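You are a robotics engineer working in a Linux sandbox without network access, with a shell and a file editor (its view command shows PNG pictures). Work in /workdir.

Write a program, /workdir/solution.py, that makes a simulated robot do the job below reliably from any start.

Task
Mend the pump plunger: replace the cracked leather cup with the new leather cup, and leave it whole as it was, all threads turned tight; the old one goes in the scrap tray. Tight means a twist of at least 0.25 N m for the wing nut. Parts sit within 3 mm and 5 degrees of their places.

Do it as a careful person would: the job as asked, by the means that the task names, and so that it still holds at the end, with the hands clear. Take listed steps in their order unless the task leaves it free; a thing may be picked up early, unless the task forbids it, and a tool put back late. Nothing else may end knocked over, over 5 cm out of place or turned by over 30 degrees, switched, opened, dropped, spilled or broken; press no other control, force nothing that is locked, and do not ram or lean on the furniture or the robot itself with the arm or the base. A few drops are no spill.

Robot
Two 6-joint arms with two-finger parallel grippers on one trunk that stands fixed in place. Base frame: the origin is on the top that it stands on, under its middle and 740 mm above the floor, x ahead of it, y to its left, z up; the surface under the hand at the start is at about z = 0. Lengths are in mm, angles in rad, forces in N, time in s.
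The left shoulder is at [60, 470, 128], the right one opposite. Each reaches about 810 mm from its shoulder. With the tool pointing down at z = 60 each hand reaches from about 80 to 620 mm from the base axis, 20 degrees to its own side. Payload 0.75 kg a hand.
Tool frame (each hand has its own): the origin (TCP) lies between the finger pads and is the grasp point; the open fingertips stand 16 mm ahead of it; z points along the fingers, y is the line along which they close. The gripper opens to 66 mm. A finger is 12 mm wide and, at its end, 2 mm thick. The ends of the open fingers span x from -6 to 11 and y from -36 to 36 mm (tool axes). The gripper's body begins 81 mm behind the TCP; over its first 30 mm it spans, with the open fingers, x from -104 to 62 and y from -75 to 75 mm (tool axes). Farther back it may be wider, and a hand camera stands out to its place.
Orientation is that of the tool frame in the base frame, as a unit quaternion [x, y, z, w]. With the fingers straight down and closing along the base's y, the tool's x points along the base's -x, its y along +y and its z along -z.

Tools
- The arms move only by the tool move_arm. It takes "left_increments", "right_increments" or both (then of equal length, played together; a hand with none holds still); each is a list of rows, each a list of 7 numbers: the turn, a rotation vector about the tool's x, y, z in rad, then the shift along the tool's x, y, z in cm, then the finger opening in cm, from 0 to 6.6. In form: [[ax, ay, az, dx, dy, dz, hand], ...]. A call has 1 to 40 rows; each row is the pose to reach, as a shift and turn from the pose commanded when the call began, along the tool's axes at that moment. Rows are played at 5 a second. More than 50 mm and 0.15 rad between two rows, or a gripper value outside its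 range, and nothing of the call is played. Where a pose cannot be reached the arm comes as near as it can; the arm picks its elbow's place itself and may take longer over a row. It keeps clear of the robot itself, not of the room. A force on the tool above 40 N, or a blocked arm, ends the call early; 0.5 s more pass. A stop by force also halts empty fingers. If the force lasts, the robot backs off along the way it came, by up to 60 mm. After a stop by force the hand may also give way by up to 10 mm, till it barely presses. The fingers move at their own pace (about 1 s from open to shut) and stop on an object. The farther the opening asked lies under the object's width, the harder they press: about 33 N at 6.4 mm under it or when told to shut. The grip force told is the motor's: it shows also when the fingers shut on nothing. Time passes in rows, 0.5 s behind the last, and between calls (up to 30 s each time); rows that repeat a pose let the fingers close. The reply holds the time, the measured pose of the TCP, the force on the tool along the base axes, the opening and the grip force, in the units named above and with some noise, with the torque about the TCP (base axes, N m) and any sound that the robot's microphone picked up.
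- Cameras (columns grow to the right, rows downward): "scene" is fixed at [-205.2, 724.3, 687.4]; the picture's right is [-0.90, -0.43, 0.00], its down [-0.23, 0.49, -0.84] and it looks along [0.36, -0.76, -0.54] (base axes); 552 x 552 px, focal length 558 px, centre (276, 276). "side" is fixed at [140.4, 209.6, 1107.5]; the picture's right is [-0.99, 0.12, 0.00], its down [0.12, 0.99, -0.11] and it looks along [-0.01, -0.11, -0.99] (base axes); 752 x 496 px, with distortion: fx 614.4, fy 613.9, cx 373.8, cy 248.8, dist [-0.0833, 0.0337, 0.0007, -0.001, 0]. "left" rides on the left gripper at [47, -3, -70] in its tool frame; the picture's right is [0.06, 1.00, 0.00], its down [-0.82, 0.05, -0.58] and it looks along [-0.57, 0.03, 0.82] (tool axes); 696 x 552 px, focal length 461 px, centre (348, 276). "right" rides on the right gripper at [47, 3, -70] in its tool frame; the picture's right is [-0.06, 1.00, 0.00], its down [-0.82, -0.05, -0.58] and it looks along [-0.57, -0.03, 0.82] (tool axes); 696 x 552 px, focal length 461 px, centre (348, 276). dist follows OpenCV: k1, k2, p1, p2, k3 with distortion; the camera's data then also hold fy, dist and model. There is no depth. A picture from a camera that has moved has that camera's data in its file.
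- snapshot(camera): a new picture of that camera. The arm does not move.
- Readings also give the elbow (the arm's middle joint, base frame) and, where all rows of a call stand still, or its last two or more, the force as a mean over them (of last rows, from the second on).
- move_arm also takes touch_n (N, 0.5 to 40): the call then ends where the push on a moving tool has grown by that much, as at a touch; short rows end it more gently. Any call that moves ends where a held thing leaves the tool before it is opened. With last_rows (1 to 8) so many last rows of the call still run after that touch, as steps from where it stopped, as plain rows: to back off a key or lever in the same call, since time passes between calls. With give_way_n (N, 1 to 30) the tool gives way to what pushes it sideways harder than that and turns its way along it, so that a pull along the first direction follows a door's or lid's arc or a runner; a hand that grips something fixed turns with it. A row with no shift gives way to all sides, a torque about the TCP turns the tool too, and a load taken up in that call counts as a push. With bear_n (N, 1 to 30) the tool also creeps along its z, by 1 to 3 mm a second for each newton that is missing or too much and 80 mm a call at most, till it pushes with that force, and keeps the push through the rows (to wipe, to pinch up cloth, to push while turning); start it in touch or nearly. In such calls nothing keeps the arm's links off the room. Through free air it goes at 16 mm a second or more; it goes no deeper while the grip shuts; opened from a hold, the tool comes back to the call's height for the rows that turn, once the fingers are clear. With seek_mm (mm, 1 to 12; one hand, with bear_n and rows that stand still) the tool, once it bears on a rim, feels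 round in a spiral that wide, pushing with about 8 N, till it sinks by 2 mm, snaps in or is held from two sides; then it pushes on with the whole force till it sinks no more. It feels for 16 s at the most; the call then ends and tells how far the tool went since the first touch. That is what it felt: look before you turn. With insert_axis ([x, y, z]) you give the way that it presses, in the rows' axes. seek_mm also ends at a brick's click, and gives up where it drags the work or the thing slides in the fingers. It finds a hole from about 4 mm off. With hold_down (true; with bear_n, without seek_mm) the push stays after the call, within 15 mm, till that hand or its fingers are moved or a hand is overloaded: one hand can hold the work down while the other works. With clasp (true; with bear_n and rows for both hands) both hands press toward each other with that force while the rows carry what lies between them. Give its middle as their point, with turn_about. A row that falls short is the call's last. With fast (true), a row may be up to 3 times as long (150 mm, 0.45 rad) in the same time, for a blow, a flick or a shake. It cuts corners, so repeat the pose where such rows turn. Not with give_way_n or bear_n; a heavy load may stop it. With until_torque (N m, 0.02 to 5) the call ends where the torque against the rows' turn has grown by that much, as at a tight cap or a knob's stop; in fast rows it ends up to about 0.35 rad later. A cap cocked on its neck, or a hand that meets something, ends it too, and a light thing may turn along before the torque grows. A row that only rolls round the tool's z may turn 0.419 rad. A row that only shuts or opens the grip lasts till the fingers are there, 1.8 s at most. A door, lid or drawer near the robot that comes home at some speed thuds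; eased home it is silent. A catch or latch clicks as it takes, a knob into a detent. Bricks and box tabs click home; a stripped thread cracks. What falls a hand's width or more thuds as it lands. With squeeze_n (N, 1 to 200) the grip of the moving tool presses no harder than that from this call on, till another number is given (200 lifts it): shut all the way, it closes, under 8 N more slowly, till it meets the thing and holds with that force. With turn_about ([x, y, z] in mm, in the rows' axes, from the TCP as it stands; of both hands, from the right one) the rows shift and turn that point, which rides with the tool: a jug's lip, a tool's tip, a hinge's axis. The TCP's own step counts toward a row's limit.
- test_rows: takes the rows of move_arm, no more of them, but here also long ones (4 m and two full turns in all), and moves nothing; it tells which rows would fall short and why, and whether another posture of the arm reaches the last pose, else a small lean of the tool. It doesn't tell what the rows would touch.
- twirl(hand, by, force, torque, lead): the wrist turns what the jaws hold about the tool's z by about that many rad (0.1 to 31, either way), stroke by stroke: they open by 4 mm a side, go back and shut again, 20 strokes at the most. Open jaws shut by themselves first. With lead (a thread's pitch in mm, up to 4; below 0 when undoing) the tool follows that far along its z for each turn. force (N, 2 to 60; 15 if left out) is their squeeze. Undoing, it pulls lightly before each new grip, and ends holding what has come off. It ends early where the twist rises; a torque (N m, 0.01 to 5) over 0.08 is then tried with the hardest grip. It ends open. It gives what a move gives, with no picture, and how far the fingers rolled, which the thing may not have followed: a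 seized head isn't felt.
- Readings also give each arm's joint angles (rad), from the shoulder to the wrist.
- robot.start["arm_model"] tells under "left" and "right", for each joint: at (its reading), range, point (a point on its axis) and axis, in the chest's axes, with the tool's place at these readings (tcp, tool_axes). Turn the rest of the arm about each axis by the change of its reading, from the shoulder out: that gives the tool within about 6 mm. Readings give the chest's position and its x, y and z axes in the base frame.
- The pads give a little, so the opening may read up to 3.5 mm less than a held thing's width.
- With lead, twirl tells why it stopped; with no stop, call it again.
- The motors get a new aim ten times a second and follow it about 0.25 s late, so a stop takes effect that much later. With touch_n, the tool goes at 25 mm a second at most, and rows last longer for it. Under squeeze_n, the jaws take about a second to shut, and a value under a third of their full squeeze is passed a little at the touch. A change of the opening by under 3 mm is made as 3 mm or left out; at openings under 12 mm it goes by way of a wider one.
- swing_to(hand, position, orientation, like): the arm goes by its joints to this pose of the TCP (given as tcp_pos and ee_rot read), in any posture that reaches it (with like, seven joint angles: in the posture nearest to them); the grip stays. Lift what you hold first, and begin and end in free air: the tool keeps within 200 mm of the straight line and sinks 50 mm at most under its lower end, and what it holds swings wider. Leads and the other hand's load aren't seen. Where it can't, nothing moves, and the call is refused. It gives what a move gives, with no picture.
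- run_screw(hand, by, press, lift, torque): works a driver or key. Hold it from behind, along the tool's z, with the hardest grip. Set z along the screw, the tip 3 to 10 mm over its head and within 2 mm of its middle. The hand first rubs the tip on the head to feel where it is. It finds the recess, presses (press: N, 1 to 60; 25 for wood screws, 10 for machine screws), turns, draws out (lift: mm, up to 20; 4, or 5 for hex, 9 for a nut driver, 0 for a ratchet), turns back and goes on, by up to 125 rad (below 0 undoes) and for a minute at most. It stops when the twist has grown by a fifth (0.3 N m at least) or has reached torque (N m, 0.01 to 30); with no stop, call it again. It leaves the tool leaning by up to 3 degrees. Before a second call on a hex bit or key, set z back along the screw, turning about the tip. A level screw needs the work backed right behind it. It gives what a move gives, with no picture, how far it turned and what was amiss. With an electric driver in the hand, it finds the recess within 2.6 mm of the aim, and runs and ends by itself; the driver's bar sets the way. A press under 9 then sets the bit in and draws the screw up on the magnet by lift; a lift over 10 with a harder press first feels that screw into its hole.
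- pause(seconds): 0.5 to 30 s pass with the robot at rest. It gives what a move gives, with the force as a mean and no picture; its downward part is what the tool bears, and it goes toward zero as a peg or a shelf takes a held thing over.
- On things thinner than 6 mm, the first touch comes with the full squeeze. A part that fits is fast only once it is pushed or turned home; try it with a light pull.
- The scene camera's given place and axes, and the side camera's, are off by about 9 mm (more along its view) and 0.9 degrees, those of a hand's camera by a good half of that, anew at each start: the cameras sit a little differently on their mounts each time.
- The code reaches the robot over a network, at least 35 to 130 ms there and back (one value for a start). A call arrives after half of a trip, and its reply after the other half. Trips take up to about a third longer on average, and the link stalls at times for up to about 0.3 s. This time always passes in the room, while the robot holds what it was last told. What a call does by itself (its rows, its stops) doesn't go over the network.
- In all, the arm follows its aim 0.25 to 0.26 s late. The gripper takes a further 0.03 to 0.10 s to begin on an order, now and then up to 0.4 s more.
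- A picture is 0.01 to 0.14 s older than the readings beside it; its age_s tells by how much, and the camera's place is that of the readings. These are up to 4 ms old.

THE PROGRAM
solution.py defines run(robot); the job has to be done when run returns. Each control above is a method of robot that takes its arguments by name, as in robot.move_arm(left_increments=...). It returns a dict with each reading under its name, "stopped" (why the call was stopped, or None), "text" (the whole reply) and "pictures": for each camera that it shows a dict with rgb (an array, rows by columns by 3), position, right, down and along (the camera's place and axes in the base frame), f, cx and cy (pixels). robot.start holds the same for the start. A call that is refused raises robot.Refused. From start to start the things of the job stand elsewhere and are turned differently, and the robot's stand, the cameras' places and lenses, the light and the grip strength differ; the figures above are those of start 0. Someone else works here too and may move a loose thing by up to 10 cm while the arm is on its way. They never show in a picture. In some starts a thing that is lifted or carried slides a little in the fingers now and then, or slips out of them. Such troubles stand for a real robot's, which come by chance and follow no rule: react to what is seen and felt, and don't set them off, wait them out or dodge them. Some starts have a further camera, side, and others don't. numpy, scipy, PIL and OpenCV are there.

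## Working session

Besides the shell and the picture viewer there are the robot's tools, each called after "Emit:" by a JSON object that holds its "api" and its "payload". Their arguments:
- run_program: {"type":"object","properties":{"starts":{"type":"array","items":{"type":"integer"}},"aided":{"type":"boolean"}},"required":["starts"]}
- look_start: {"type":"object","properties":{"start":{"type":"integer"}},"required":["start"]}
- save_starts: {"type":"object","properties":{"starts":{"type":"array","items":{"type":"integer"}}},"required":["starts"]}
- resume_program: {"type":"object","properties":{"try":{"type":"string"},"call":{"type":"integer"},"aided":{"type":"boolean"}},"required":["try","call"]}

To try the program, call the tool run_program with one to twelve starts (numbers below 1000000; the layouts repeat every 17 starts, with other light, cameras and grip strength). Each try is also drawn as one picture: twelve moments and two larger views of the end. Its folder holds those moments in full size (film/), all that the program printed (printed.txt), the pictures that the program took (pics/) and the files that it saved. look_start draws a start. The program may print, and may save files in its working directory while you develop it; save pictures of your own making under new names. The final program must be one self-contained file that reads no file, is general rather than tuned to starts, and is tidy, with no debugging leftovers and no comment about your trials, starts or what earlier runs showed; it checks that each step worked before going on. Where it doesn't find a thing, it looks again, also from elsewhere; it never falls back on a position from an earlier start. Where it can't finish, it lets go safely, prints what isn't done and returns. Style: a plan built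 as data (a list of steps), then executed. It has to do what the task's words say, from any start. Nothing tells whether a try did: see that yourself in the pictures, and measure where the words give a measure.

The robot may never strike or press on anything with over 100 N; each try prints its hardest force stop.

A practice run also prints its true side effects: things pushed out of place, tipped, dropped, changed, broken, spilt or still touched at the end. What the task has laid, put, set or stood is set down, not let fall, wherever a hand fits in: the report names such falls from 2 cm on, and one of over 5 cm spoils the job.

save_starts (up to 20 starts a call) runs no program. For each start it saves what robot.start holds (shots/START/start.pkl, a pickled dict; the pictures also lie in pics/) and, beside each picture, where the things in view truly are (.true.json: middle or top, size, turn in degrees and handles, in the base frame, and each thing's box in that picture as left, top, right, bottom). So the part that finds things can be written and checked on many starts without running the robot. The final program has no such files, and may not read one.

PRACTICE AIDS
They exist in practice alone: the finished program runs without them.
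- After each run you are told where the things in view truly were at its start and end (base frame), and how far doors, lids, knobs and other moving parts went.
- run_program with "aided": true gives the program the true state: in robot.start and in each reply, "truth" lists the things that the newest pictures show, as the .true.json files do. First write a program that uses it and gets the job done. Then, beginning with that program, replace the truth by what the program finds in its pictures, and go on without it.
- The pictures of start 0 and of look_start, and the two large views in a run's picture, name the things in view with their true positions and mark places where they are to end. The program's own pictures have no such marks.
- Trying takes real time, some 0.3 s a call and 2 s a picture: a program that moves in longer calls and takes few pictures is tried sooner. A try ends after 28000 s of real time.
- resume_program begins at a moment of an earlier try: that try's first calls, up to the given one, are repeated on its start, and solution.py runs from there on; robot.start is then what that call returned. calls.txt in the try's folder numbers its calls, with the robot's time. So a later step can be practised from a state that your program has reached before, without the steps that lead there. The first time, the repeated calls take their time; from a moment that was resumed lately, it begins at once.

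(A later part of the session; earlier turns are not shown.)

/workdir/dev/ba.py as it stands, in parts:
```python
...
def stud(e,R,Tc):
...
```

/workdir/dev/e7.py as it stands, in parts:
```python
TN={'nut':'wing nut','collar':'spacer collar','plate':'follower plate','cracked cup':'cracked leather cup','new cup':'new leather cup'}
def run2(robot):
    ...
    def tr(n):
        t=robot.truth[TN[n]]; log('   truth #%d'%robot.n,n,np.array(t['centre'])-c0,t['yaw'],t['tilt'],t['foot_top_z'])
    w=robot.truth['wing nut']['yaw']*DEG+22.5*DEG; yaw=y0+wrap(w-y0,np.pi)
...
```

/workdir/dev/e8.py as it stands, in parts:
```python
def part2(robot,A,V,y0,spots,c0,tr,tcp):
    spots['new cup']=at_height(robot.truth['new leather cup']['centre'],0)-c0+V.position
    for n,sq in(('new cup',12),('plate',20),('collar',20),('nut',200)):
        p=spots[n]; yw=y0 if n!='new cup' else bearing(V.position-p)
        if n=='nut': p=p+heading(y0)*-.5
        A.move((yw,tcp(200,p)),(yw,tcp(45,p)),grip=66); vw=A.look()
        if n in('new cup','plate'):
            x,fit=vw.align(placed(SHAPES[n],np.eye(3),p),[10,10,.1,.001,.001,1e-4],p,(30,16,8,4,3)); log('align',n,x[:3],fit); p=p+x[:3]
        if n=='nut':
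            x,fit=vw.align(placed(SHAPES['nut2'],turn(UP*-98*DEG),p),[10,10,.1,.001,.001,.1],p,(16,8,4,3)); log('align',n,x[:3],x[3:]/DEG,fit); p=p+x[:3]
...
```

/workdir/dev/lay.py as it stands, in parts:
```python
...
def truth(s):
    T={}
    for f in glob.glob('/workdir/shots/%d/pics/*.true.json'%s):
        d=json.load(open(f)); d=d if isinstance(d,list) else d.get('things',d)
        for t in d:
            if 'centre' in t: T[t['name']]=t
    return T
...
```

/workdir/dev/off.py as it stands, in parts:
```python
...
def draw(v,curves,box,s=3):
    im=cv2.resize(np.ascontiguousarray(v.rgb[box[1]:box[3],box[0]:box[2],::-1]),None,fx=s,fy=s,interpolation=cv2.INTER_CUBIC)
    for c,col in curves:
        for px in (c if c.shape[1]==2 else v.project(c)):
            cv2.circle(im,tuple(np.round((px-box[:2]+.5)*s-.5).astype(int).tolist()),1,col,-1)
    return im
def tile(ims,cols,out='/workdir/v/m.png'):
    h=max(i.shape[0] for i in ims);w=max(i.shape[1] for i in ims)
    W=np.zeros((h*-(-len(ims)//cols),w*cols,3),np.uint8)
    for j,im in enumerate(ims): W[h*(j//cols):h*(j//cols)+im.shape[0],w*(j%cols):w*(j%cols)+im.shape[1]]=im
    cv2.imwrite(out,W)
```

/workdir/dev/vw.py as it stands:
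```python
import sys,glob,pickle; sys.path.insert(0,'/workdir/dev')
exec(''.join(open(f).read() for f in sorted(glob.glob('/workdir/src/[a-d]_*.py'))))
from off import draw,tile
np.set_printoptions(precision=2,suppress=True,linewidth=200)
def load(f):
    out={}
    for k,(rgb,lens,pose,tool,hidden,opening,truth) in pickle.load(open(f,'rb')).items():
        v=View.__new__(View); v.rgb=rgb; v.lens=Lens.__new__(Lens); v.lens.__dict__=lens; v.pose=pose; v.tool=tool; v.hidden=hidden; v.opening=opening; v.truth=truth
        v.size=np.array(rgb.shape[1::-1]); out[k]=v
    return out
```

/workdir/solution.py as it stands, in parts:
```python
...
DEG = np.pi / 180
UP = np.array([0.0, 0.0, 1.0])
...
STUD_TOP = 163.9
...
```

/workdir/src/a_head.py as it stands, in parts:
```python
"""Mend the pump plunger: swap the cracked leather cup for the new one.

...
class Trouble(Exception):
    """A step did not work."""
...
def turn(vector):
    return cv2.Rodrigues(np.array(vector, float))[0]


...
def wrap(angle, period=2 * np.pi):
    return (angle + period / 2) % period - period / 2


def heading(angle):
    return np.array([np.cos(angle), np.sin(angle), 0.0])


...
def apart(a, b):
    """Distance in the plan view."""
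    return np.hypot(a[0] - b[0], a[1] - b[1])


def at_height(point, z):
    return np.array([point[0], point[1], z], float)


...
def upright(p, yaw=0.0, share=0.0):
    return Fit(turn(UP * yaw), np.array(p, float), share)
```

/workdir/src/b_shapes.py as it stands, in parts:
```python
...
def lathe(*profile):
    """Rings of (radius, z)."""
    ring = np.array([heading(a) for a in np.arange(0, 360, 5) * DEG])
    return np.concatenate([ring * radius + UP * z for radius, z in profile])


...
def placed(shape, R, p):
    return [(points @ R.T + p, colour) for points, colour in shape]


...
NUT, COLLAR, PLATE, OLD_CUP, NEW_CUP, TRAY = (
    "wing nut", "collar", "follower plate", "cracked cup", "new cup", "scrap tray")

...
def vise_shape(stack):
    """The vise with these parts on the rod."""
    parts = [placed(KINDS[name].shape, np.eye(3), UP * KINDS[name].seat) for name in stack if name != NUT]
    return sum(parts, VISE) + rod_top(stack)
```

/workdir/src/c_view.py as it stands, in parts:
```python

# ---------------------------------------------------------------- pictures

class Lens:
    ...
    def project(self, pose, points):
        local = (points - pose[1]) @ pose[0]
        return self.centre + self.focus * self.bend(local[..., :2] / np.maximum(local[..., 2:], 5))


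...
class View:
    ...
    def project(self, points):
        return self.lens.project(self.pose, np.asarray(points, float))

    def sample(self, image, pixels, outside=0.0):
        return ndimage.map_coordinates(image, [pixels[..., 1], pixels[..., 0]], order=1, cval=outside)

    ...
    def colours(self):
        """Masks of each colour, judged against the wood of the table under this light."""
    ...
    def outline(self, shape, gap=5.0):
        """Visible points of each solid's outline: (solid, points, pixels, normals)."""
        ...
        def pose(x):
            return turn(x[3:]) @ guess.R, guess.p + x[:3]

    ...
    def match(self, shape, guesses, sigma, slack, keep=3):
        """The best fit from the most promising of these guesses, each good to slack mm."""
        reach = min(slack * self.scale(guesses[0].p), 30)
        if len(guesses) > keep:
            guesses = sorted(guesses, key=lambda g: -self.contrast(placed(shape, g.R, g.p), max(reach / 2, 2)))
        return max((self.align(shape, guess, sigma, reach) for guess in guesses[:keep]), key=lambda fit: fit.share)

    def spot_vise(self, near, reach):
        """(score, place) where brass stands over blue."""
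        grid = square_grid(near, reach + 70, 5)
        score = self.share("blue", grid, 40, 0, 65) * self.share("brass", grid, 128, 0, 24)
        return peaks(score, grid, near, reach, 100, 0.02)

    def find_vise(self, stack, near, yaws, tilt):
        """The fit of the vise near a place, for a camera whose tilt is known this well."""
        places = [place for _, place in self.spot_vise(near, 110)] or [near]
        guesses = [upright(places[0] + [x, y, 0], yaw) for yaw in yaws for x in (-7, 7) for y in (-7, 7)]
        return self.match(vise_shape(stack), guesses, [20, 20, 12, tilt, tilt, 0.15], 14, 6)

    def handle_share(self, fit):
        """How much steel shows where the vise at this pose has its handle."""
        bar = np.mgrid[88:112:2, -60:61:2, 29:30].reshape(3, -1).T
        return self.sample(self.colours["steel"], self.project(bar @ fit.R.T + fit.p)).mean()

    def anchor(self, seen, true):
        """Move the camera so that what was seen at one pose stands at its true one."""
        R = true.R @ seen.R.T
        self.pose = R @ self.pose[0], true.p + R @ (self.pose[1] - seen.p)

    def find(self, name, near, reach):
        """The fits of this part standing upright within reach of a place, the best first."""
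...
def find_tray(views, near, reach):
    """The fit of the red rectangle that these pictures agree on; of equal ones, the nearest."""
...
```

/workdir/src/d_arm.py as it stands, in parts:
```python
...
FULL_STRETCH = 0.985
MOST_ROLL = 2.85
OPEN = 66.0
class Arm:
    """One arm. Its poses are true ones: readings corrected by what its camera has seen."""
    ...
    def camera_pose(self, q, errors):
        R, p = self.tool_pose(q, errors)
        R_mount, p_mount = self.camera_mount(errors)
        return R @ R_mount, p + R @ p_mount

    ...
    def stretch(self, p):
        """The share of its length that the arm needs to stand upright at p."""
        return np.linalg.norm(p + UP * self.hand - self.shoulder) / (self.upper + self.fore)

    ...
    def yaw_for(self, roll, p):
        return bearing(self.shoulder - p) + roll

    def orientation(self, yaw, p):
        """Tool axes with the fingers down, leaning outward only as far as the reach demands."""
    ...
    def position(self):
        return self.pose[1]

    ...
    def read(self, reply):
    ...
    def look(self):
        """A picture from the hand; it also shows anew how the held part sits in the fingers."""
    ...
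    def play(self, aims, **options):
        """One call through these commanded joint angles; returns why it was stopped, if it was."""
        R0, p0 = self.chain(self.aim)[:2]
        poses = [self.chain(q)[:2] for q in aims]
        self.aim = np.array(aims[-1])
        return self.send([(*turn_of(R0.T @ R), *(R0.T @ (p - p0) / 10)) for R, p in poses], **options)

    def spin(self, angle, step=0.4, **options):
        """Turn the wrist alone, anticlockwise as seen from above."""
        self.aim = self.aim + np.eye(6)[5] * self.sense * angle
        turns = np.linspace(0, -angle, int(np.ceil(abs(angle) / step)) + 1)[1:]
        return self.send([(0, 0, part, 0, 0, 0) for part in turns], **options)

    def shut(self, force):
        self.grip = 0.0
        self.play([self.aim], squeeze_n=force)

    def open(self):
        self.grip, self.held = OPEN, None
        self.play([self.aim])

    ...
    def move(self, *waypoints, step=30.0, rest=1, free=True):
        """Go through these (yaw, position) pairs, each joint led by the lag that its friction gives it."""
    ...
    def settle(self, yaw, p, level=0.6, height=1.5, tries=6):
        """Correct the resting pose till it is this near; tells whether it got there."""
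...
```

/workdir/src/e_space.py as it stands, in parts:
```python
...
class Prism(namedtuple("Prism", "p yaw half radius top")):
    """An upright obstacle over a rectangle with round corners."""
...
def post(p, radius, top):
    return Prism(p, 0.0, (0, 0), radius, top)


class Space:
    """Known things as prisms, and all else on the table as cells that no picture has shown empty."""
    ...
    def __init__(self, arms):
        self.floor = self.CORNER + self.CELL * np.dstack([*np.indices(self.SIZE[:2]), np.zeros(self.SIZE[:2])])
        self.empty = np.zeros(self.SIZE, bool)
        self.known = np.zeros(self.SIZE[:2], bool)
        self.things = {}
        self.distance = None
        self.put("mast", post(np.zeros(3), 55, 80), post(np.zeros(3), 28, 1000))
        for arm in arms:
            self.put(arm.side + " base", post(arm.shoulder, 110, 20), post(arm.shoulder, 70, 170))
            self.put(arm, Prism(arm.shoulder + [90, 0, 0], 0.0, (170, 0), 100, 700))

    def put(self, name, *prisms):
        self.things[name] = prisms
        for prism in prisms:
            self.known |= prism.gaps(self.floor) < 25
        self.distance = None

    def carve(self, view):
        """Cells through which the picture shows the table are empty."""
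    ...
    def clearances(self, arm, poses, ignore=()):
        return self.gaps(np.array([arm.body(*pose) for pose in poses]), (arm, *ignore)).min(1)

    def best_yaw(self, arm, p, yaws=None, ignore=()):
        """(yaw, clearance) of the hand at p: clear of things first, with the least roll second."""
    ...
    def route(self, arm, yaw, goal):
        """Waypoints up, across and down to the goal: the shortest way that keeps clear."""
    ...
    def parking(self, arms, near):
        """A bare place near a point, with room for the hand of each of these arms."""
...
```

```bash
cd /workdir && python3 - <<'E'
s=open('/workdir/src/e_space.py').read()
s=s.replace('''            self.put(arm, Prism(arm.shoulder + [90, 0, 0], 0.0, (170, 0), 100, 700))
''','''            self.things[arm] = [Prism(arm.shoulder + [90, 0, 0], 0.0, (170, 0), 100, 700)]
''')
open('/workdir/src/e_space.py','w').write(s)
E
cat > src/f_job.py <<'E'

# ---------------------------------------------------------------- the job

GRIP_HEIGHT = 18.5    # of the TCP over a part's underside; the fingertips end just above that
HOVER = 62.0          # of the TCP over the table, to look at a part before gripping it
OVER_ROD = 212.0      # of the TCP, with a held part clear of the stud
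HIGH = 325.0          # of the TCP, clear of all that stands on the table
HUB_FLAT = 22.5 * DEG
TIGHT = 0.45          # N m beyond the wrist's friction: the 0.25 asked for, with a margin
TIGHT_ENOUGH = 0.35
MIDDLE = np.array([200.0, 0.0, 0.0])


class Job:
    def __init__(self, robot):
        self.robot = robot
        self.arms = [Arm(robot, "left"), Arm(robot, "right")]
        self.space = Space(self.arms)
        self.vise = None
        self.vise_guesses = self.guess_vise()
        self.stack = [OLD_CUP, PLATE, COLLAR, NUT]
        self.places = {}
        self.last_seen = {}
        self.mistaken = []
        self.camera_poses = {}

    # -- moving about

    def nearest(self, p):
        return min(self.arms, key=lambda arm: apart(arm.shoulder, p))

    def travel(self, arm, yaw, goal):
        arm.move(*self.space.route(arm, yaw, goal))

    def rise(self, arm):
        over_rod = self.vise and apart(arm.position, self.vise.p) < 60
        height = OVER_ROD if over_rod else HOVER
        if arm.position[2] < height - 5:
            arm.move((arm.yaw, at_height(arm.position, height)), step=8 if arm.held else 20, free=not arm.held)

    def park(self, arm):
        home = at_height(arm.shoulder + [240, 0, 0], HIGH)
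        if np.linalg.norm(arm.position - home) > 40:
            self.travel(arm, arm.yaw_for(0, home), home)

    def use(self, arm):
        """Clear the other arm away, and calibrate this one if that is still to do."""
        for other in self.arms:
            if other is not arm:
                self.park(other)
        if self.vise and len(arm.sightings) < 3:
            self.calibrate(arm)
        return arm

    def face(self, arm, target, roll, height):
        """Bring the camera to look at a point, from about this side."""
        turns = np.arange(-3.0, 3.1, 0.2)
        back = 0.55 * (height + 70 - target[2]) - 47
        poses = [(yaw, at_height(target + heading(yaw) * back, height)) for yaw in arm.yaw_for(roll + turns, target)]
        strain = [600 * max(arm.stretch(p) - FULL_STRETCH, 0) + max(170 - apart(p, arm.shoulder), 0)
                  + 1000 * (abs(arm.roll(yaw, p)) > MOST_ROLL) for yaw, p in poses]
        merit = np.minimum(self.space.clearances(arm, poses), 35) - 10 * abs(turns) - strain
        self.travel(arm, *poses[merit.argmax()])

    # -- finding things

    def fixed_views(self):
        views = {name: View(self.robot.snapshot(camera=name)["pictures"][name])
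                 for name in self.robot.start["pictures"] if name not in ("left", "right")}
        for name, view in views.items():
            if name not in self.camera_poses:
                seen = view.find_vise(self.stack, self.vise.p, [self.vise.yaw], 0.015)
                if seen.share > 0.65:
                    view.anchor(seen, self.vise)
                    self.camera_poses[name] = view.pose
            if name in self.camera_poses:
                view.pose = self.camera_poses[name]
                self.space.carve(view)
        return list(views.values())

    def scan(self):
        """Pictures from both hands of all that they can reach."""
        for arm in self.arms:
            for reach, roll in ((430, 0), (180, 2.6)):
                for angle in (70, 105, 35, 0, -35):
                    target = at_height(arm.shoulder + heading(arm.inward * angle * DEG) * reach, 0)
                    self.face(self.use(arm), target, roll, HIGH)
                    yield arm.look()

    def guess_vise(self):
        """Poses of the vise as one picture after another suggests them."""
        pictures = sorted(self.robot.start["pictures"].items(), key=lambda item: item[0] in ("left", "right"))
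        for views in ((View(picture) for _, picture in pictures), self.scan()):
            for view in views:
                for _, place in view.spot_vise(MIDDLE, 700):
                    fit = view.find_vise(self.stack, place, np.arange(0, 360, 15) * DEG, 0.05)
                    turned = view.find_vise(self.stack, place, [fit.yaw + np.pi], 0.05)
                    fit = max(fit, turned, key=view.handle_share)
                    if fit.share > 0.65 and view.handle_share(fit) > 0.05:
                        yield upright(at_height(fit.p, 0), fit.yaw)

    def sight_vise(self, arm):
        """Take a picture, and sharpen the arm's calibration by the vise in it."""
        view, shape = arm.look(), vise_shape(self.stack)
        if len(arm.sightings) < 3:
            fit = view.find_vise(self.stack, self.vise.p, [self.vise.yaw], 0.07)
        else:
            fit = view.match(shape, [self.vise], [3, 3, 3, 0.012, 0.012, 0.012], 4)
        if fit.share > 0.55:
            edges = view.edges(placed(shape, fit.R, fit.p), 2.5)
            edges.points = (edges.points - fit.p) @ fit.R
            arm.sightings = arm.sightings[:5] + arm.sightings[5:][-3:] + [(view.lens, view.q, edges)]
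            self.vise = arm.calibrate(self.vise, settled="vise" in self.space.things)
            view.pose = arm.camera_pose(view.q, arm.errors)
        return view

    def calibrate(self, arm):
        """Look at the vise from three sides; returns the pictures."""
        views = []
        for roll in (0, 1.3, -1.3, 0.6, -0.6):
            if len(arm.sightings) < 3:
                self.face(arm, self.vise.p + UP * 30, roll, HIGH)
                views.append(self.sight_vise(arm))
        if len(arm.sightings) < 3:
            raise Trouble("the %s hand's camera does not find the vise" % arm.side)
        for view in views:
            view.pose = arm.camera_pose(view.q, arm.errors)
            self.space.carve(view)
        return views

    def spot(self, name, views, near, reach):
        """Find a loose thing in these pictures and note its place; None if they do not show it."""
        if name == TRAY:
            fits = [fit for fit in [find_tray(views, near, reach)] if fit.share > 0.3]
        else:
            taken = [fit.p for other, fit in self.places.items() if other not in (name, TRAY)] + self.mistaken
            fits = [fit for view in views for fit in view.find(name, near, reach)
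                    if all(apart(fit.p, p) > 20 for p in taken)]
        if not fits:
            return None
        fit = self.places[name] = max(fits, key=lambda fit: fit.share)
        self.space.put(name, Prism(fit.p, fit.yaw, (65, 50), 10, 28) if name == TRAY else post(fit.p, *KINDS[name].bulk))
        return fit

    def forget(self, name, near):
        self.places.pop(name, None)
        self.space.things.pop(name, None)
        self.last_seen[name] = at_height(near, 0)

    def locate(self, name):
        """Where a loose thing is; if that is not known, look for it from ever more places."""
        def viewpoints():
            yield self.fixed_views()
            arm = self.nearest(near)
            for roll in (0, 2.1, -2.1):
                self.face(self.use(arm), near, roll, 240)
                yield [arm.look()]
            yield from ([view] for view in self.scan())

        if name not in self.places:
            near = self.last_seen.get(name, self.vise.p)
            if not any(self.spot(name, views, near, 200) or self.spot(name, views, MIDDLE, 750)
                       for views in viewpoints()):
                self.mistaken.clear()
                raise Trouble("the %s is nowhere to be seen" % name)
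        return self.places[name]

    def look_at_rod(self, arm, roll=0.0):
        """A picture from just over the stud; a held part is kept out of the way."""
        yaw = arm.yaw_for(roll, self.vise.p)
        self.travel(arm, yaw, at_height(self.vise.p + heading(yaw) * (-24 if arm.held else 10), OVER_ROD))
        return self.sight_vise(arm)

    def sight_nut(self, arm):
        """The nut's pose on the stud."""
        guesses = [upright(self.vise.p + UP * z, yaw) for z in (151, 155, 159) for yaw in np.arange(0, 180, 12) * DEG]
        for roll in (np.clip(arm.roll(arm.yaw, arm.position), -0.5, 0.5), 1.3, -1.3):
            fit = self.look_at_rod(arm, roll).match(KINDS[NUT].shape, guesses, [0.5, 0.5, 3, 0, 0, 0.2], 2.5, 5)
            if fit.share > 0.5:
                return fit
        raise Trouble("no wing nut shows on the stud")

    def shows_on_rod(self, arm, name):
        """Whether this part's colour covers the top of its seat."""
        kind = KINDS[name]
        radii = (8, 9) if name == NUT else np.linspace(8, kind.bulk[0] - 2, 4)
        face = lathe(*[(radius, kind.seat + min(kind.bulk[1], 20)) for radius in radii]) + self.vise.p
        view = self.look_at_rod(arm)
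        return view.sample(view.colours[kind.colour], view.project(face)).mean() > 0.4

    # -- handling parts

    def reach_down(self, arm, yaw, p):
        """Lower the open fingers round something, from exactly above."""
        above = p + UP * 28
        arm.move((yaw, above))
        arm.settle(yaw, above, height=3)
        arm.move((yaw, p), step=8, free=False)
        if arm.position[2] > p[2] + 6:
            raise Trouble("the fingers came down on something")
        arm.settle(yaw, p, level=0.8, tries=4)

    def grip(self, arm, name):
        arm.shut(KINDS[name].squeeze)
        if not KINDS[name].width[0] < arm.opening < KINDS[name].width[1]:
            raise Trouble("no proper hold on the %s" % name)

    def lift(self, arm, name, place):
        """Raise the gripped part from its place."""
        R, p = arm.pose
        arm.held, arm.width = name, arm.opening
        arm.hold = Fit(R.T @ place.R, R.T @ (place.p - p) * [1, 0, 1], 1.0)
        self.stack = [other for other in self.stack if other != name]
        self.forget(name, place.p)
        self.rise(arm)

    def pick_up(self, arm, name):
        """Take a part from the table, looking again until it lies right under the hand."""
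        for _ in range(5):
            place = self.locate(name)
            if arm.stretch(place.p + UP * GRIP_HEIGHT) > FULL_STRETCH and self.nearest(place.p) is not arm:
                raise Trouble("the %s lies nearer to the other arm" % name)
            flats = [place.yaw + side * HUB_FLAT + half for side in (-1, 1) for half in (0, np.pi)]
            yaw, gap = self.space.best_yaw(arm, place.p + UP * GRIP_HEIGHT, flats if name == NUT else None, [name])
            if gap < -5:
                self.mistaken.append(place.p)
                self.forget(name, place.p)
                raise Trouble("no room for the fingers round the %s" % name)
            self.travel(self.use(arm), yaw, place.p + UP * HOVER)
            seen = self.spot(name, [arm.look()], place.p, 120)
            if seen is None:
                self.mistaken.append(place.p)
                self.forget(name, place.p)
            elif apart(seen.p, place.p) < 10 and abs(wrap(seen.yaw - place.yaw, np.pi)) < 0.2:
                self.reach_down(arm, yaw + wrap(seen.yaw - place.yaw, np.pi), seen.p + UP * GRIP_HEIGHT)
                self.grip(arm, name)
                return self.lift(arm, name, seen)
        raise Trouble("the %s is not where it seemed to be" % name)

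    def set_down(self, arm, place):
        """Put the held part down, let go only once it stands, and see it there."""
        name = arm.held
        yaw = self.space.best_yaw(arm, place + UP * GRIP_HEIGHT, ignore=[TRAY])[0]
        self.travel(arm, yaw, place + UP * HOVER)
        arm.look()
        landed = place - arm.orientation(yaw, place + UP * GRIP_HEIGHT) @ arm.hold.p
        arm.move((yaw, landed + UP * 9), step=10, free=False)
        if arm.position[2] < landed[2] + 15:
            arm.move((yaw, landed - UP * 4), step=2.5, free=False)
        if arm.position[2] > landed[2] + 7:
            raise Trouble("something is in the way under the %s" % name)
        arm.open()
        self.forget(name, place)
        self.rise(arm)
        view = arm.look()
        self.mistaken.clear()
        if not self.spot(name, [view], place, 30):
            raise Trouble("the %s does not stand where it was set down" % name)
        return view

    def take(self, arm, name):
        """Get a part into this hand, from the rod or from the table."""
        if arm.held == name:
            return
        self.use(arm)
        if name not in self.stack:
            self.pick_up(arm, name)
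        elif name == NUT:
            self.unscrew(arm)
        else:
            seat = self.vise.p + UP * KINDS[name].seat
            yaw = self.space.best_yaw(arm, seat + UP * GRIP_HEIGHT, ignore=["vise"])[0]
            self.look_at_rod(arm, arm.roll(yaw, seat))
            self.reach_down(arm, yaw, seat + UP * GRIP_HEIGHT)
            self.grip(arm, name)
            self.lift(arm, name, upright(seat))

    def fetch(self, name, goal):
        """Get a part into a hand that reaches the goal, by way of the table if one arm cannot do it all."""
        holder = next((arm for arm in self.arms if arm.held == name), None)
        if holder:
            source = at_height(holder.position, 0)
        else:
            source = at_height(self.vise.p, 185) if name in self.stack else self.locate(name).p + UP * GRIP_HEIGHT
        arm = holder or min(self.arms, key=lambda arm: max(arm.stretch(source), arm.stretch(goal)))
        first, last = holder or self.nearest(source), self.nearest(goal)
        if max(arm.stretch(source), arm.stretch(goal)) > FULL_STRETCH - 0.005 and first is not last:
            self.take(first, name)
            self.set_down(first, self.space.parking([first, last], goal))
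            arm = last
        self.take(arm, name)
        return arm

    def put_on_stud(self, arm, roll, depth):
        """Lower the held part until its bore's mouth is this far below the stud's end."""
        name = arm.held
        yaw = arm.yaw_for(roll, self.vise.p)

        def mouth_at(z):
            mouth = arm.hold.p + arm.hold.R[:, 2] * KINDS[name].mouth
            return self.vise.p + UP * z - arm.orientation(yaw, self.vise.p + UP * 185) @ mouth

        def entered():
            return arm.position[2] < mouth_at(STUD_TOP - depth / 2)[2]

        self.look_at_rod(arm, roll)
        if arm.hold.tilt > 5 * DEG or not arm.hold.share or abs(arm.hold.p[0]) > 8:
            self.set_down(arm, self.space.parking([arm], self.vise.p))
            raise Trouble("the %s sat askew in the fingers" % name)
        arm.move((yaw, mouth_at(STUD_TOP + 9)))
        arm.settle(yaw, mouth_at(STUD_TOP + 5), level=0.4, tries=8)
        arm.move((yaw, mouth_at(STUD_TOP - max(depth, 7))), step=2, free=False)
        if not entered():
            arm.play([arm.aim] * 5, bear_n=8, seek_mm=4)
        if not entered():
            raise Trouble("the %s did not go on to the stud" % name)

    # -- turning the nut

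    def reach_for_hub(self, arm, nut, way):
        """Put the fingers round the hub, placed for half turns this way; returns the hand's yaw."""
        for side in (-way, way):
            middle = wrap(arm.roll(nut.yaw + side * HUB_FLAT, nut.p) + way * np.pi / 2, np.pi)
            if abs(middle) < 1.2:
                break
        yaw = arm.yaw_for(middle - way * np.pi / 2, nut.p)
        arm.move((yaw, at_height(self.vise.p, OVER_ROD)))
        self.reach_down(arm, yaw, self.hub(nut.p[2]))
        return yaw

    def hub(self, height):
        return self.vise.p + UP * (height + GRIP_HEIGHT + 1.5)

    def regrip(self, arm, yaw, height):
        arm.open()
        arm.spin(arm.roll(yaw, self.vise.p) - arm.roll(arm.yaw, self.vise.p))
        arm.settle(yaw, self.hub(height), level=1.5, height=2.2, tries=3)

    def thread_holds(self, arm):
        """Pull lightly on the gripped nut; if it stays, ease off again."""
        aim, start = arm.aim.copy(), arm.position
        arm.move((arm.yaw, start + UP * 8), step=3, free=False)
        if arm.position[2] > start[2] + 3:
            return False
        arm.play([aim])
        return True

    def unscrew(self, arm):
        nut = self.sight_nut(arm)
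        yaw, height = self.reach_for_hub(arm, nut, 1), nut.p[2]
        for _ in range(int((THREAD_TOP - height) * 2 / PITCH) + 6):
            self.grip(arm, NUT)
            if arm.spin(np.pi):
                raise Trouble("the wing nut does not turn")
            height = min(height + PITCH / 2, THREAD_TOP)
            if height > THREAD_TOP - 1.2 and not self.thread_holds(arm):
                return self.lift(arm, NUT, upright(arm.position - UP * (GRIP_HEIGHT + 1.5), nut.yaw))
            self.regrip(arm, yaw, height)
        raise Trouble("the wing nut has not come off")

    # -- the steps

    def survey(self):
        """Find the vise, calibrate the nearer arm on it, and map the table."""
        self.vise = None
        self.camera_poses.clear()
        self.space = Space(self.arms)
        guess = next(self.vise_guesses, None)
        if guess is None:
            raise Trouble("the vise is nowhere to be seen")
        arm = self.use(self.nearest(guess.p))
        self.vise, arm.sightings = guess, []
        views = self.calibrate(arm)
        vise = self.vise
        self.space.put("vise", post(vise.p, 30, 188), Prism(vise.p + vise.R[:, 0] * 5, vise.yaw, (81, 51), 0, 75),
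                       Prism(vise.p + vise.R[:, 0] * 100, vise.yaw, (0, 55), 12, 60))
        views += self.fixed_views()
        for name in (NEW_CUP, TRAY):
            self.spot(name, views, MIDDLE, 750)
        for roll in (-1.0, 1.0):
            self.face(arm, vise.p + UP * 110, roll, 230)
            self.space.carve(self.sight_vise(arm))

    def take_off(self, name):
        self.take(self.nearest(self.vise.p), name)

    def lay_aside(self, name):
        arm = self.fetch(name, at_height(self.vise.p, 185))
        self.set_down(arm, self.space.parking([arm], self.vise.p))

    def scrap(self):
        tray = self.locate(TRAY)
        arm = self.fetch(OLD_CUP, tray.p + UP * (TRAY_FLOOR + GRIP_HEIGHT))
        yaw = self.space.best_yaw(arm, tray.p + UP * GRIP_HEIGHT, ignore=[TRAY])[0]
        self.travel(arm, yaw, tray.p + UP * (HOVER + 30))
        seen = self.spot(TRAY, [arm.look()] + self.fixed_views(), tray.p, 130)
        if seen is None:
            self.set_down(arm, self.space.parking([arm], tray.p))
            self.forget(TRAY, tray.p)
        if seen is None or apart(seen.p, tray.p) > 15:
            raise Trouble("the scrap tray is no longer where it was")
        view = self.set_down(arm, seen.p + UP * TRAY_FLOOR)
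        tray = self.spot(TRAY, [view], seen.p, 130)
        if tray is None or apart(tray.p, self.places[OLD_CUP].p) > 30:
            raise Trouble("the cracked cup does not lie in the tray")

    def fit(self, name):
        arm = self.nearest(self.vise.p)
        if name not in self.stack:
            seat = self.vise.p + UP * KINDS[name].seat
            arm = self.fetch(name, at_height(seat, 185))
            yaw = self.space.best_yaw(arm, seat + UP * GRIP_HEIGHT, ignore=["vise"])[0]
            self.put_on_stud(arm, arm.roll(yaw, seat), 10)
            seated = seat - arm.orientation(yaw, seat + UP * GRIP_HEIGHT) @ arm.hold.p
            arm.move((yaw, seated - UP * 4), step=5, free=False)
            if arm.position[2] > seated[2] + 4:
                raise Trouble("the %s sticks on the rod" % name)
            arm.open()
            self.rise(arm)
            self.stack.append(name)
        if not self.shows_on_rod(self.use(arm), name):
            self.stack.remove(name)
            self.forget(name, self.vise.p)
            raise Trouble("the %s does not show on the rod" % name)

    def start_nut(self):
        if NUT in self.stack:
            return
        arm = self.fetch(NUT, at_height(self.vise.p, 185))
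        self.put_on_stud(arm, np.pi / 2, STUD_TOP - THREAD_TOP)
        if arm.spin(-np.pi, step=0.25, until_torque=0.2):
            arm.spin(np.pi / 2 - arm.roll(arm.yaw, arm.position))
            raise Trouble("the wing nut binds at the start of the thread")
        if not self.thread_holds(arm):
            raise Trouble("the wing nut has not taken the thread")
        arm.open()
        self.rise(arm)
        self.stack.append(NUT)

    def run_down(self):
        self.start_nut()
        arm, seat = self.use(self.nearest(self.vise.p)), KINDS[NUT].seat
        nut = self.sight_nut(arm)
        yaw, height = self.reach_for_hub(arm, nut, -1), nut.p[2]
        for _ in range(int((height - seat) * 2 / PITCH) + 4):
            self.grip(arm, NUT)
            if arm.spin(-np.pi, step=0.4 if height > seat + 2.5 else 0.15, until_torque=0.2):
                break
            height = max(height - PITCH / 2, seat)
            self.regrip(arm, yaw, height)
        arm.open()
        self.rise(arm)
        height = self.sight_nut(arm).p[2]
        if height > seat + 1.7:
            if height > nut.p[2] - 1:
                self.unscrew(arm)
            raise Trouble("the wing nut has not come down on the collar")

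    def tighten(self):
        """Grip the nut by its wing tips and raise the twist in small steps."""
        arm = self.use(self.nearest(self.vise.p))
        nut = self.sight_nut(arm)
        yaw = arm.yaw_for(0.4 + wrap(arm.roll(nut.yaw + np.pi / 2, nut.p) - 0.4, np.pi), nut.p)
        arm.move((yaw + 0.1, at_height(self.vise.p, OVER_ROD)))
        frictions = []
        for _ in range(3):
            arm.spin(-0.1 / 3)
            frictions.append(arm.moment[2])
        friction = max(np.mean(frictions), 0)
        self.reach_down(arm, yaw, self.vise.p + UP * (KINDS[NUT].seat + 26))
        arm.shut(200)
        if arm.opening < 50:
            raise Trouble("no hold on the wing tips")
        twist = most = 0.0
        for _ in range(40):
            arm.spin(-np.clip((TIGHT - twist) / 11, 0.012, 0.04))
            twist = arm.moment[2] - friction
            most = max(most, twist)
            if twist >= TIGHT or twist < most - 0.15:
                break
        arm.open()
        self.rise(arm)
        if most < TIGHT_ENOUGH:
            raise Trouble("the twist reached only %.2f N m" % most)
        print("The wing nut is tightened with %.2f N m." % most)

    def withdraw(self):
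        for arm in self.arms:
            self.park(arm)

    # -- after a step has gone wrong

    def recover(self):
        """Get the hands into free air, and see whether a lost part has stayed on the rod."""
        for arm in self.arms:
            if not arm.held and arm.grip < OPEN:
                arm.open()
            self.rise(arm)
            if arm.lost:
                name, arm.lost = arm.lost, None
                self.forget(name, arm.position)
                if apart(arm.position, self.vise.p) < 40 and self.shows_on_rod(arm, name):
                    self.stack.append(name)

    def let_go(self):
        for arm in self.arms:
            if arm.held:
                self.set_down(arm, self.space.parking([arm], arm.position))


PLAN = [
    ("find the vise", Job.survey),
    ("find the new cup", Job.locate, NEW_CUP),
    ("find the scrap tray", Job.locate, TRAY),
    ("unscrew the wing nut", Job.take_off, NUT),
    ("lay the wing nut aside", Job.lay_aside, NUT),
    ("lay the collar aside", Job.lay_aside, COLLAR),
    ("lay the follower plate aside", Job.lay_aside, PLATE),
    ("put the cracked cup in the scrap tray", Job.scrap),
    ("fit the new cup", Job.fit, NEW_CUP),
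    ("fit the follower plate", Job.fit, PLATE),
    ("fit the collar", Job.fit, COLLAR),
    ("start the wing nut on its thread", Job.start_nut),
    ("run the wing nut down", Job.run_down),
    ("tighten the wing nut", Job.tighten),
    ("draw the hands back", Job.withdraw),
]
WAY_OUT = [
    ("get the hands free", Job.recover),
    ("set down what is held", Job.let_go),
    ("draw the hands back", Job.withdraw),
]


def perform(job, step, attempts):
    """Do one step, recovering between attempts; tells whether it worked."""
    what, action, *arguments = step
    for attempt in range(attempts):
        try:
            if attempt:
                job.recover()
            action(job, *arguments)
            return True
        except (Trouble, job.robot.Refused) as trouble:
            print("Trying to %s: %s." % (what, trouble))
    return False


def run(robot):
    job = Job(robot)
    for index, step in enumerate(PLAN):
        if not perform(job, step, 7):
            for way_out in WAY_OUT:
                perform(job, way_out, 2)
            print("Not done: %s." % "; ".join(what for what, *_ in PLAN[index:]))
            return
    print("The plunger is mended.")
E
cat > /tmp/t3.py <<'E'
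exec(open('/workdir/dev/vw.py').read())
V=load('/tmp/views12.pkl'); vise=upright([177.87,36.86,0],3.921)
TN={NUT:'wing nut',COLLAR:'spacer collar',PLATE:'follower plate',OLD_CUP:'cracked leather cup',NEW_CUP:'new leather cup'}
for k,v in V.items():
    v.hidden=v.hidden.astype(np.uint8)
    tcp=v.tool[1]; line=''
    if apart(tcp,vise.p)<45 and tcp[2]>195 and v.opening>60:
        stack=[n for n in(OLD_CUP,NEW_CUP,PLATE,COLLAR,NUT) if TN[n] in v.truth and apart(v.truth[TN[n]]['centre'],(184,42))<5 and v.truth[TN[n]]['centre'][2]<180]
        f=v.match(vise_shape(stack),[vise],[3,3,3,.012,.012,.012],4); top=f.p+f.R[:,2]*164-vise.p
        line+='rod %s share %.2f top %s |'%([n[:3] for n in stack],f.share,top)
        for name,kind in KINDS.items():
            radii = (8, 9) if name == NUT else np.linspace(8, kind.bulk[0] - 2, 4)
            face = lathe(*[(radius, kind.seat + min(kind.bulk[1], 20)) for radius in radii]) + vise.p
            line+=' %s %.2f'%(name[:3],v.sample(v.colours[kind.colour], v.project(face)).mean())
        g=[upright(vise.p + UP * z, yaw) for z in (151, 155, 159) for yaw in np.arange(0, 180, 12) * DEG]
        f=v.match(KINDS[NUT].shape,g,[.5,.5,3,0,0,.2],2.5,5); line+=' nut %.2f z %.1f yaw %.0f'%(f.share,f.p[2],f.yaw/DEG)
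    elif v.opening>60 and 50<tcp[2]<130:
        for n in KINDS:
            for f in v.find(n,at_height(tcp,0),120): line+=' %s %.2f %s'%(n[:3],f.share,f.p-at_height(v.truth[TN[n]]['centre'],0)+[184,42,0]-vise.p)
    elif 15<v.opening<60 and tcp[2]>50:
        n=min(TN,key=lambda n:np.linalg.norm(v.truth[TN[n]]['centre']-tcp) if TN[n] in v.truth else 1e9)
        R,p=v.tool; v.pose=(R.T@v.pose[0],R.T@(v.pose[1]-p)); h=Fit(R.T@turn(UP*v.truth[TN[n]]['yaw']*DEG),np.array([0,0,18.5]),1)
        guesses = [h._replace(p=h.p + [x, 0, z]) for x, z in ((0, 0), (-4, 0), (4, 0), (0, 5))]
        f=v.match(KINDS[n].shape,guesses,[3, 0.3, 3, 0.01, 0.15, 0.1 * (n == NUT)],3,4)
        line+='hold %s %.2f %s tilt %s true z %.1f'%(n,f.share,f.p,f.R[:2,2]/DEG,tcp[2]-v.truth[TN[n]]['foot_top_z'][0])
    if line: print(k,(tcp-vise.p).round(),line)
E
python3 /tmp/t3.py
```

```text
9 [ -8.  29. 206.] rod ['cra', 'fol', 'col', 'win'] share 0.87 top [ -0.07   0.17 163.72] | win 0.36 col 0.00 fol 0.41 cra 0.43 new 0.00 nut 0.84 z 149.0 yaw 135
90 [  1.   0. 211.] hold wing nut 0.99 [-2.22 -0.21 20.78] tilt [0.3  0.64] true z 20.9
92 [ 15. 161.  55.] hold wing nut 0.94 [-2.15 -0.11 20.61] tilt [0.72 0.31] true z 21.2
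98 [ 15. 161.  57.]  win 0.92 [2.29 0.65 0.01]
100 [  4. 200. 115.]  win 0.80 [ 2.41  0.17 -0.57]
104 [ -4.  20. 215.] rod ['cra', 'fol', 'col'] share 0.78 top [ -0.66   0.86 163.85] | win 0.00 col 0.65 fol 0.41 cra 0.17 new 0.00 nut 0.19 z 152.5 yaw 156
113 [  0.  -1. 157.] hold collar 0.60 [ 2.07 -0.14 18.09] tilt [2.79 0.42] true z 19.2
116 [ -0.   1. 217.] hold collar 0.73 [ 2.02 -0.23 17.53] tilt [1.2  0.18] true z 18.9
118 [-61. 210.  55.] hold collar 0.78 [ 1.76 -0.2  18.16] tilt [-0.85 -0.25] true z 19.3
124 [-61. 210.  58.]  win 0.93 [ 3.26  0.9  -0.67] col 0.84 [3.23 2.43 1.  ]
126 [-71. 248. 117.]  col 0.88 [3.21 1.95 0.61]
130 [ -5.  20. 216.] rod ['cra', 'fol'] share 0.77 top [ -0.32  -0.06 163.72] | win 0.00 col 0.00 fol 0.70 cra 0.14 new 0.00 nut 0.15 z 151.0 yaw 91
135 [  0.   0. 139.] hold follower plate 0.72 [-0.05  0.17 17.65] tilt [ 7.13 -0.22] true z 17.4
138 [ -0.  -1. 216.] hold follower plate 0.75 [ 0.02  0.12 17.68] tilt [ 6.79 -0.14] true z 17.8
140 [ 15. 235.  55.] hold follower plate 0.69 [-0.6   0.21 18.07] tilt [ 8.09 -0.17] true z 18.1
146 [ 16. 232.  58.]  win 0.92 [ 2.88  0.04 -0.2 ] col 0.82 [4.48 2.22 1.77] fol 0.71 [3.45 0.37 0.85]
148 [  3. 271. 118.]  win 0.89 [ 3.21 -0.47 -0.35] fol 0.86 [ 3.83 -0.33  0.42]
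152 [ -6.  19. 214.] rod ['cra'] share 0.72 top [  0.38   0.37 163.79] | win 0.00 col 0.00 fol 0.20 cra 0.74 new 0.00 nut 0.15 z 160.3 yaw 73
167 [  1.  -1. 124.] hold cracked cup 0.55 [ 1.86 -0.07 19.32] tilt [1.53 0.13] true z 20.0
170 [ -1.  -0. 216.] hold cracked cup 0.85 [ 1.92 -0.08 19.29] tilt [1.14 0.14] true z 20.2
172 [104. 176.  56.] hold cracked cup 0.96 [ 1.96 -0.07 19.25] tilt [ 1.03 -0.15] true z 21.4
178 [104. 175.  56.]  win 0.95 [2.69 0.04 0.51] cra 0.91 [2.92 0.39 1.95]
180 [ 93. 216. 116.]  win 0.83 [ 3.06 -0.53  0.28] cra 0.65 [3.17 0.21 1.84]
184 [ -7.  19. 217.] rod [] share 0.90 top [ -0.21  -0.3  163.62] | win 0.00 col 0.00 fol 0.64 cra 0.03 new 0.00 nut 0.12 z 167.3 yaw 109
192 [-100.   69.   62.]  new 0.90 [1.65 2.26 0.41]
211 [-101.   70.  219.] hold new cup 0.72 [-2.77  0.17 21.79] tilt [ 7.27 -0.03] true z 19.6
213 [  6. -19. 222.] hold new cup 0.68 [-2.08  0.28 20.03] tilt [ 0.31 -0.33] true z 20.5
217 [ -1.   3. 173.] hold new cup 0.62 [-2.11  0.27 20.14] tilt [ 0.44 -0.1 ] true z 20.3
219 [ -1.   2. 158.] hold new cup 0.60 [-1.83  0.32 19.84] tilt [-0.25 -0.07] true z 20.0
221 [ -1.   3. 123.] hold new cup 0.83 [-1.08  0.02 18.48] tilt [0.13 0.05] true z 19.1
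224 [ -1.   1. 215.] rod ['new'] share 0.80 top [ -0.79   1.51 166.35] | win 0.00 col 0.00 fol 0.13 cra 0.01 new 0.74 nut 0.09 z 163.7 yaw 25
226 [ 16. 234.  61.]  win 0.88 [ 3.2   0.15 -0.32] col 0.76 [4.73 2.25 1.67] fol 0.75 [3.74 0.21 0.51] cra 0.93 [3.36 0.61 0.6 ]
240 [ 14. 232. 215.] hold follower plate 0.64 [-0.59  0.09 18.39] tilt [ 0.72 -0.02] true z 17.9
242 [  5. -20. 219.] hold follower plate 0.70 [-0.04  0.05 18.27] tilt [ 6.51 -0.11] true z 18.4
245 [ -0.  -0. 187.] hold follower plate 0.74 [-0.5   0.15 18.39] tilt [0.73 0.01] true z 17.9
247 [ -0.   1. 173.] hold follower plate 0.73 [-0.51  0.14 18.27] tilt [0.58 0.12] true z 17.6
249 [  1.  -1. 139.] hold follower plate 0.64 [ 0.08  0.03 17.56] tilt [ 6.62 -0.24] true z 17.0
252 [ -0.  -0. 212.] rod ['new', 'fol'] share 0.62 top [ -0.66   1.42 166.2 ] | win 0.00 col 0.00 fol 0.76 cra 0.01 new 0.13 nut 0.12 z 161.4 yaw 122
254 [-61. 211.  63.]  win 0.91 [ 2.86  0.57 -1.  ] col 0.86 [2.75 2.06 0.93]
265 [-64. 213. 217.] hold collar 0.74 [ 1.67 -0.13 16.28] tilt [2.16 0.24] true z 18.1
267 [  7. -22. 221.] hold collar 0.70 [ 1.66 -0.2  16.28] tilt [2.16 0.26] true z 18.4
270 [  0.  -2. 186.] hold collar 0.68 [ 1.09 -0.12 16.9 ] tilt [3.13 0.1 ] true z 18.1
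272 [  0.  -0. 170.] hold collar 0.71 [-1.01  0.09 20.31] tilt [-4.67  0.33] true z 17.8
274 [  0.  -1. 156.] hold collar 0.57 [ 0.68 -0.05 17.17] tilt [4.13 0.03] true z 17.7
277 [  1.  -2. 216.] rod ['new', 'fol', 'col'] share 0.68 top [ -0.84   0.91 166.45] | win 0.00 col 0.74 fol 0.42 cra 0.02 new 0.13 nut 0.17 z 156.8 yaw 25
279 [ 15. 163.  60.]  win 0.89 [2.17 0.64 0.01] cra 0.91 [ 3.    0.74 -0.09]
291 [ 15. 160. 216.] hold wing nut 0.79 [-3.23 -0.15 17.05] tilt [ 0.69 -0.07] true z 17.7
293 [ 20.   6. 219.] hold wing nut 0.98 [-3.47 -0.27 17.29] tilt [1.05 0.44] true z 17.4
303 [ -0.  -1. 187.] hold wing nut 0.99 [-3.53 -0.21 17.31] tilt [1.25 0.24] true z 17.0
305 [ -0.  -1. 181.] hold wing nut 0.98 [-3.46 -0.1  17.23] tilt [ 0.81 -0.18] true z 16.7
```

```bash
cd /workdir && cat > /tmp/t4.py <<'E'
exec(open('/workdir/dev/vw.py').read())
V=load('/tmp/views12.pkl'); vise=upright([177.87,36.86,0],3.921); ims=[]
def ol(v,shape): return np.concatenate([p for _,p,_,_ in v.outline(shape)])
for k,stack in((184,[]),(224,[NEW_CUP]),(252,[NEW_CUP,PLATE]),(277,[NEW_CUP,PLATE,COLLAR]),(130,[OLD_CUP,PLATE])):
    v=V[k]; v.hidden=v.hidden.astype(np.uint8)
    ims.append(draw(v,[(ol(v,placed(vise_shape(stack),vise.R,vise.p)),(0,255,0))],np.array([220,0,480,260]),2.4))
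for k,n,p in((240,PLATE,(-.55,.1,18)),(265,COLLAR,(1.7,0,18)),(211,NEW_CUP,(-2,0.2,20.2)),(170,OLD_CUP,(1.9,0,20.3))):
    v=V[k]; v.hidden=v.hidden.astype(np.uint8); R,q=v.tool; v.pose=(R.T@v.pose[0],R.T@(v.pose[1]-q))
    r=156 if 'cup' in n or n==PLATE else 78
    ims.append(draw(v,[(ol(v,placed(KINDS[n].shape,np.diag([1,-1,-1.]),np.array(p))),(0,255,0))],np.array([355-r,225-r,355+r,225+r]),312/r))
tile(ims,3)
E
python3 /tmp/t4.py
```

```text
(no output)
```

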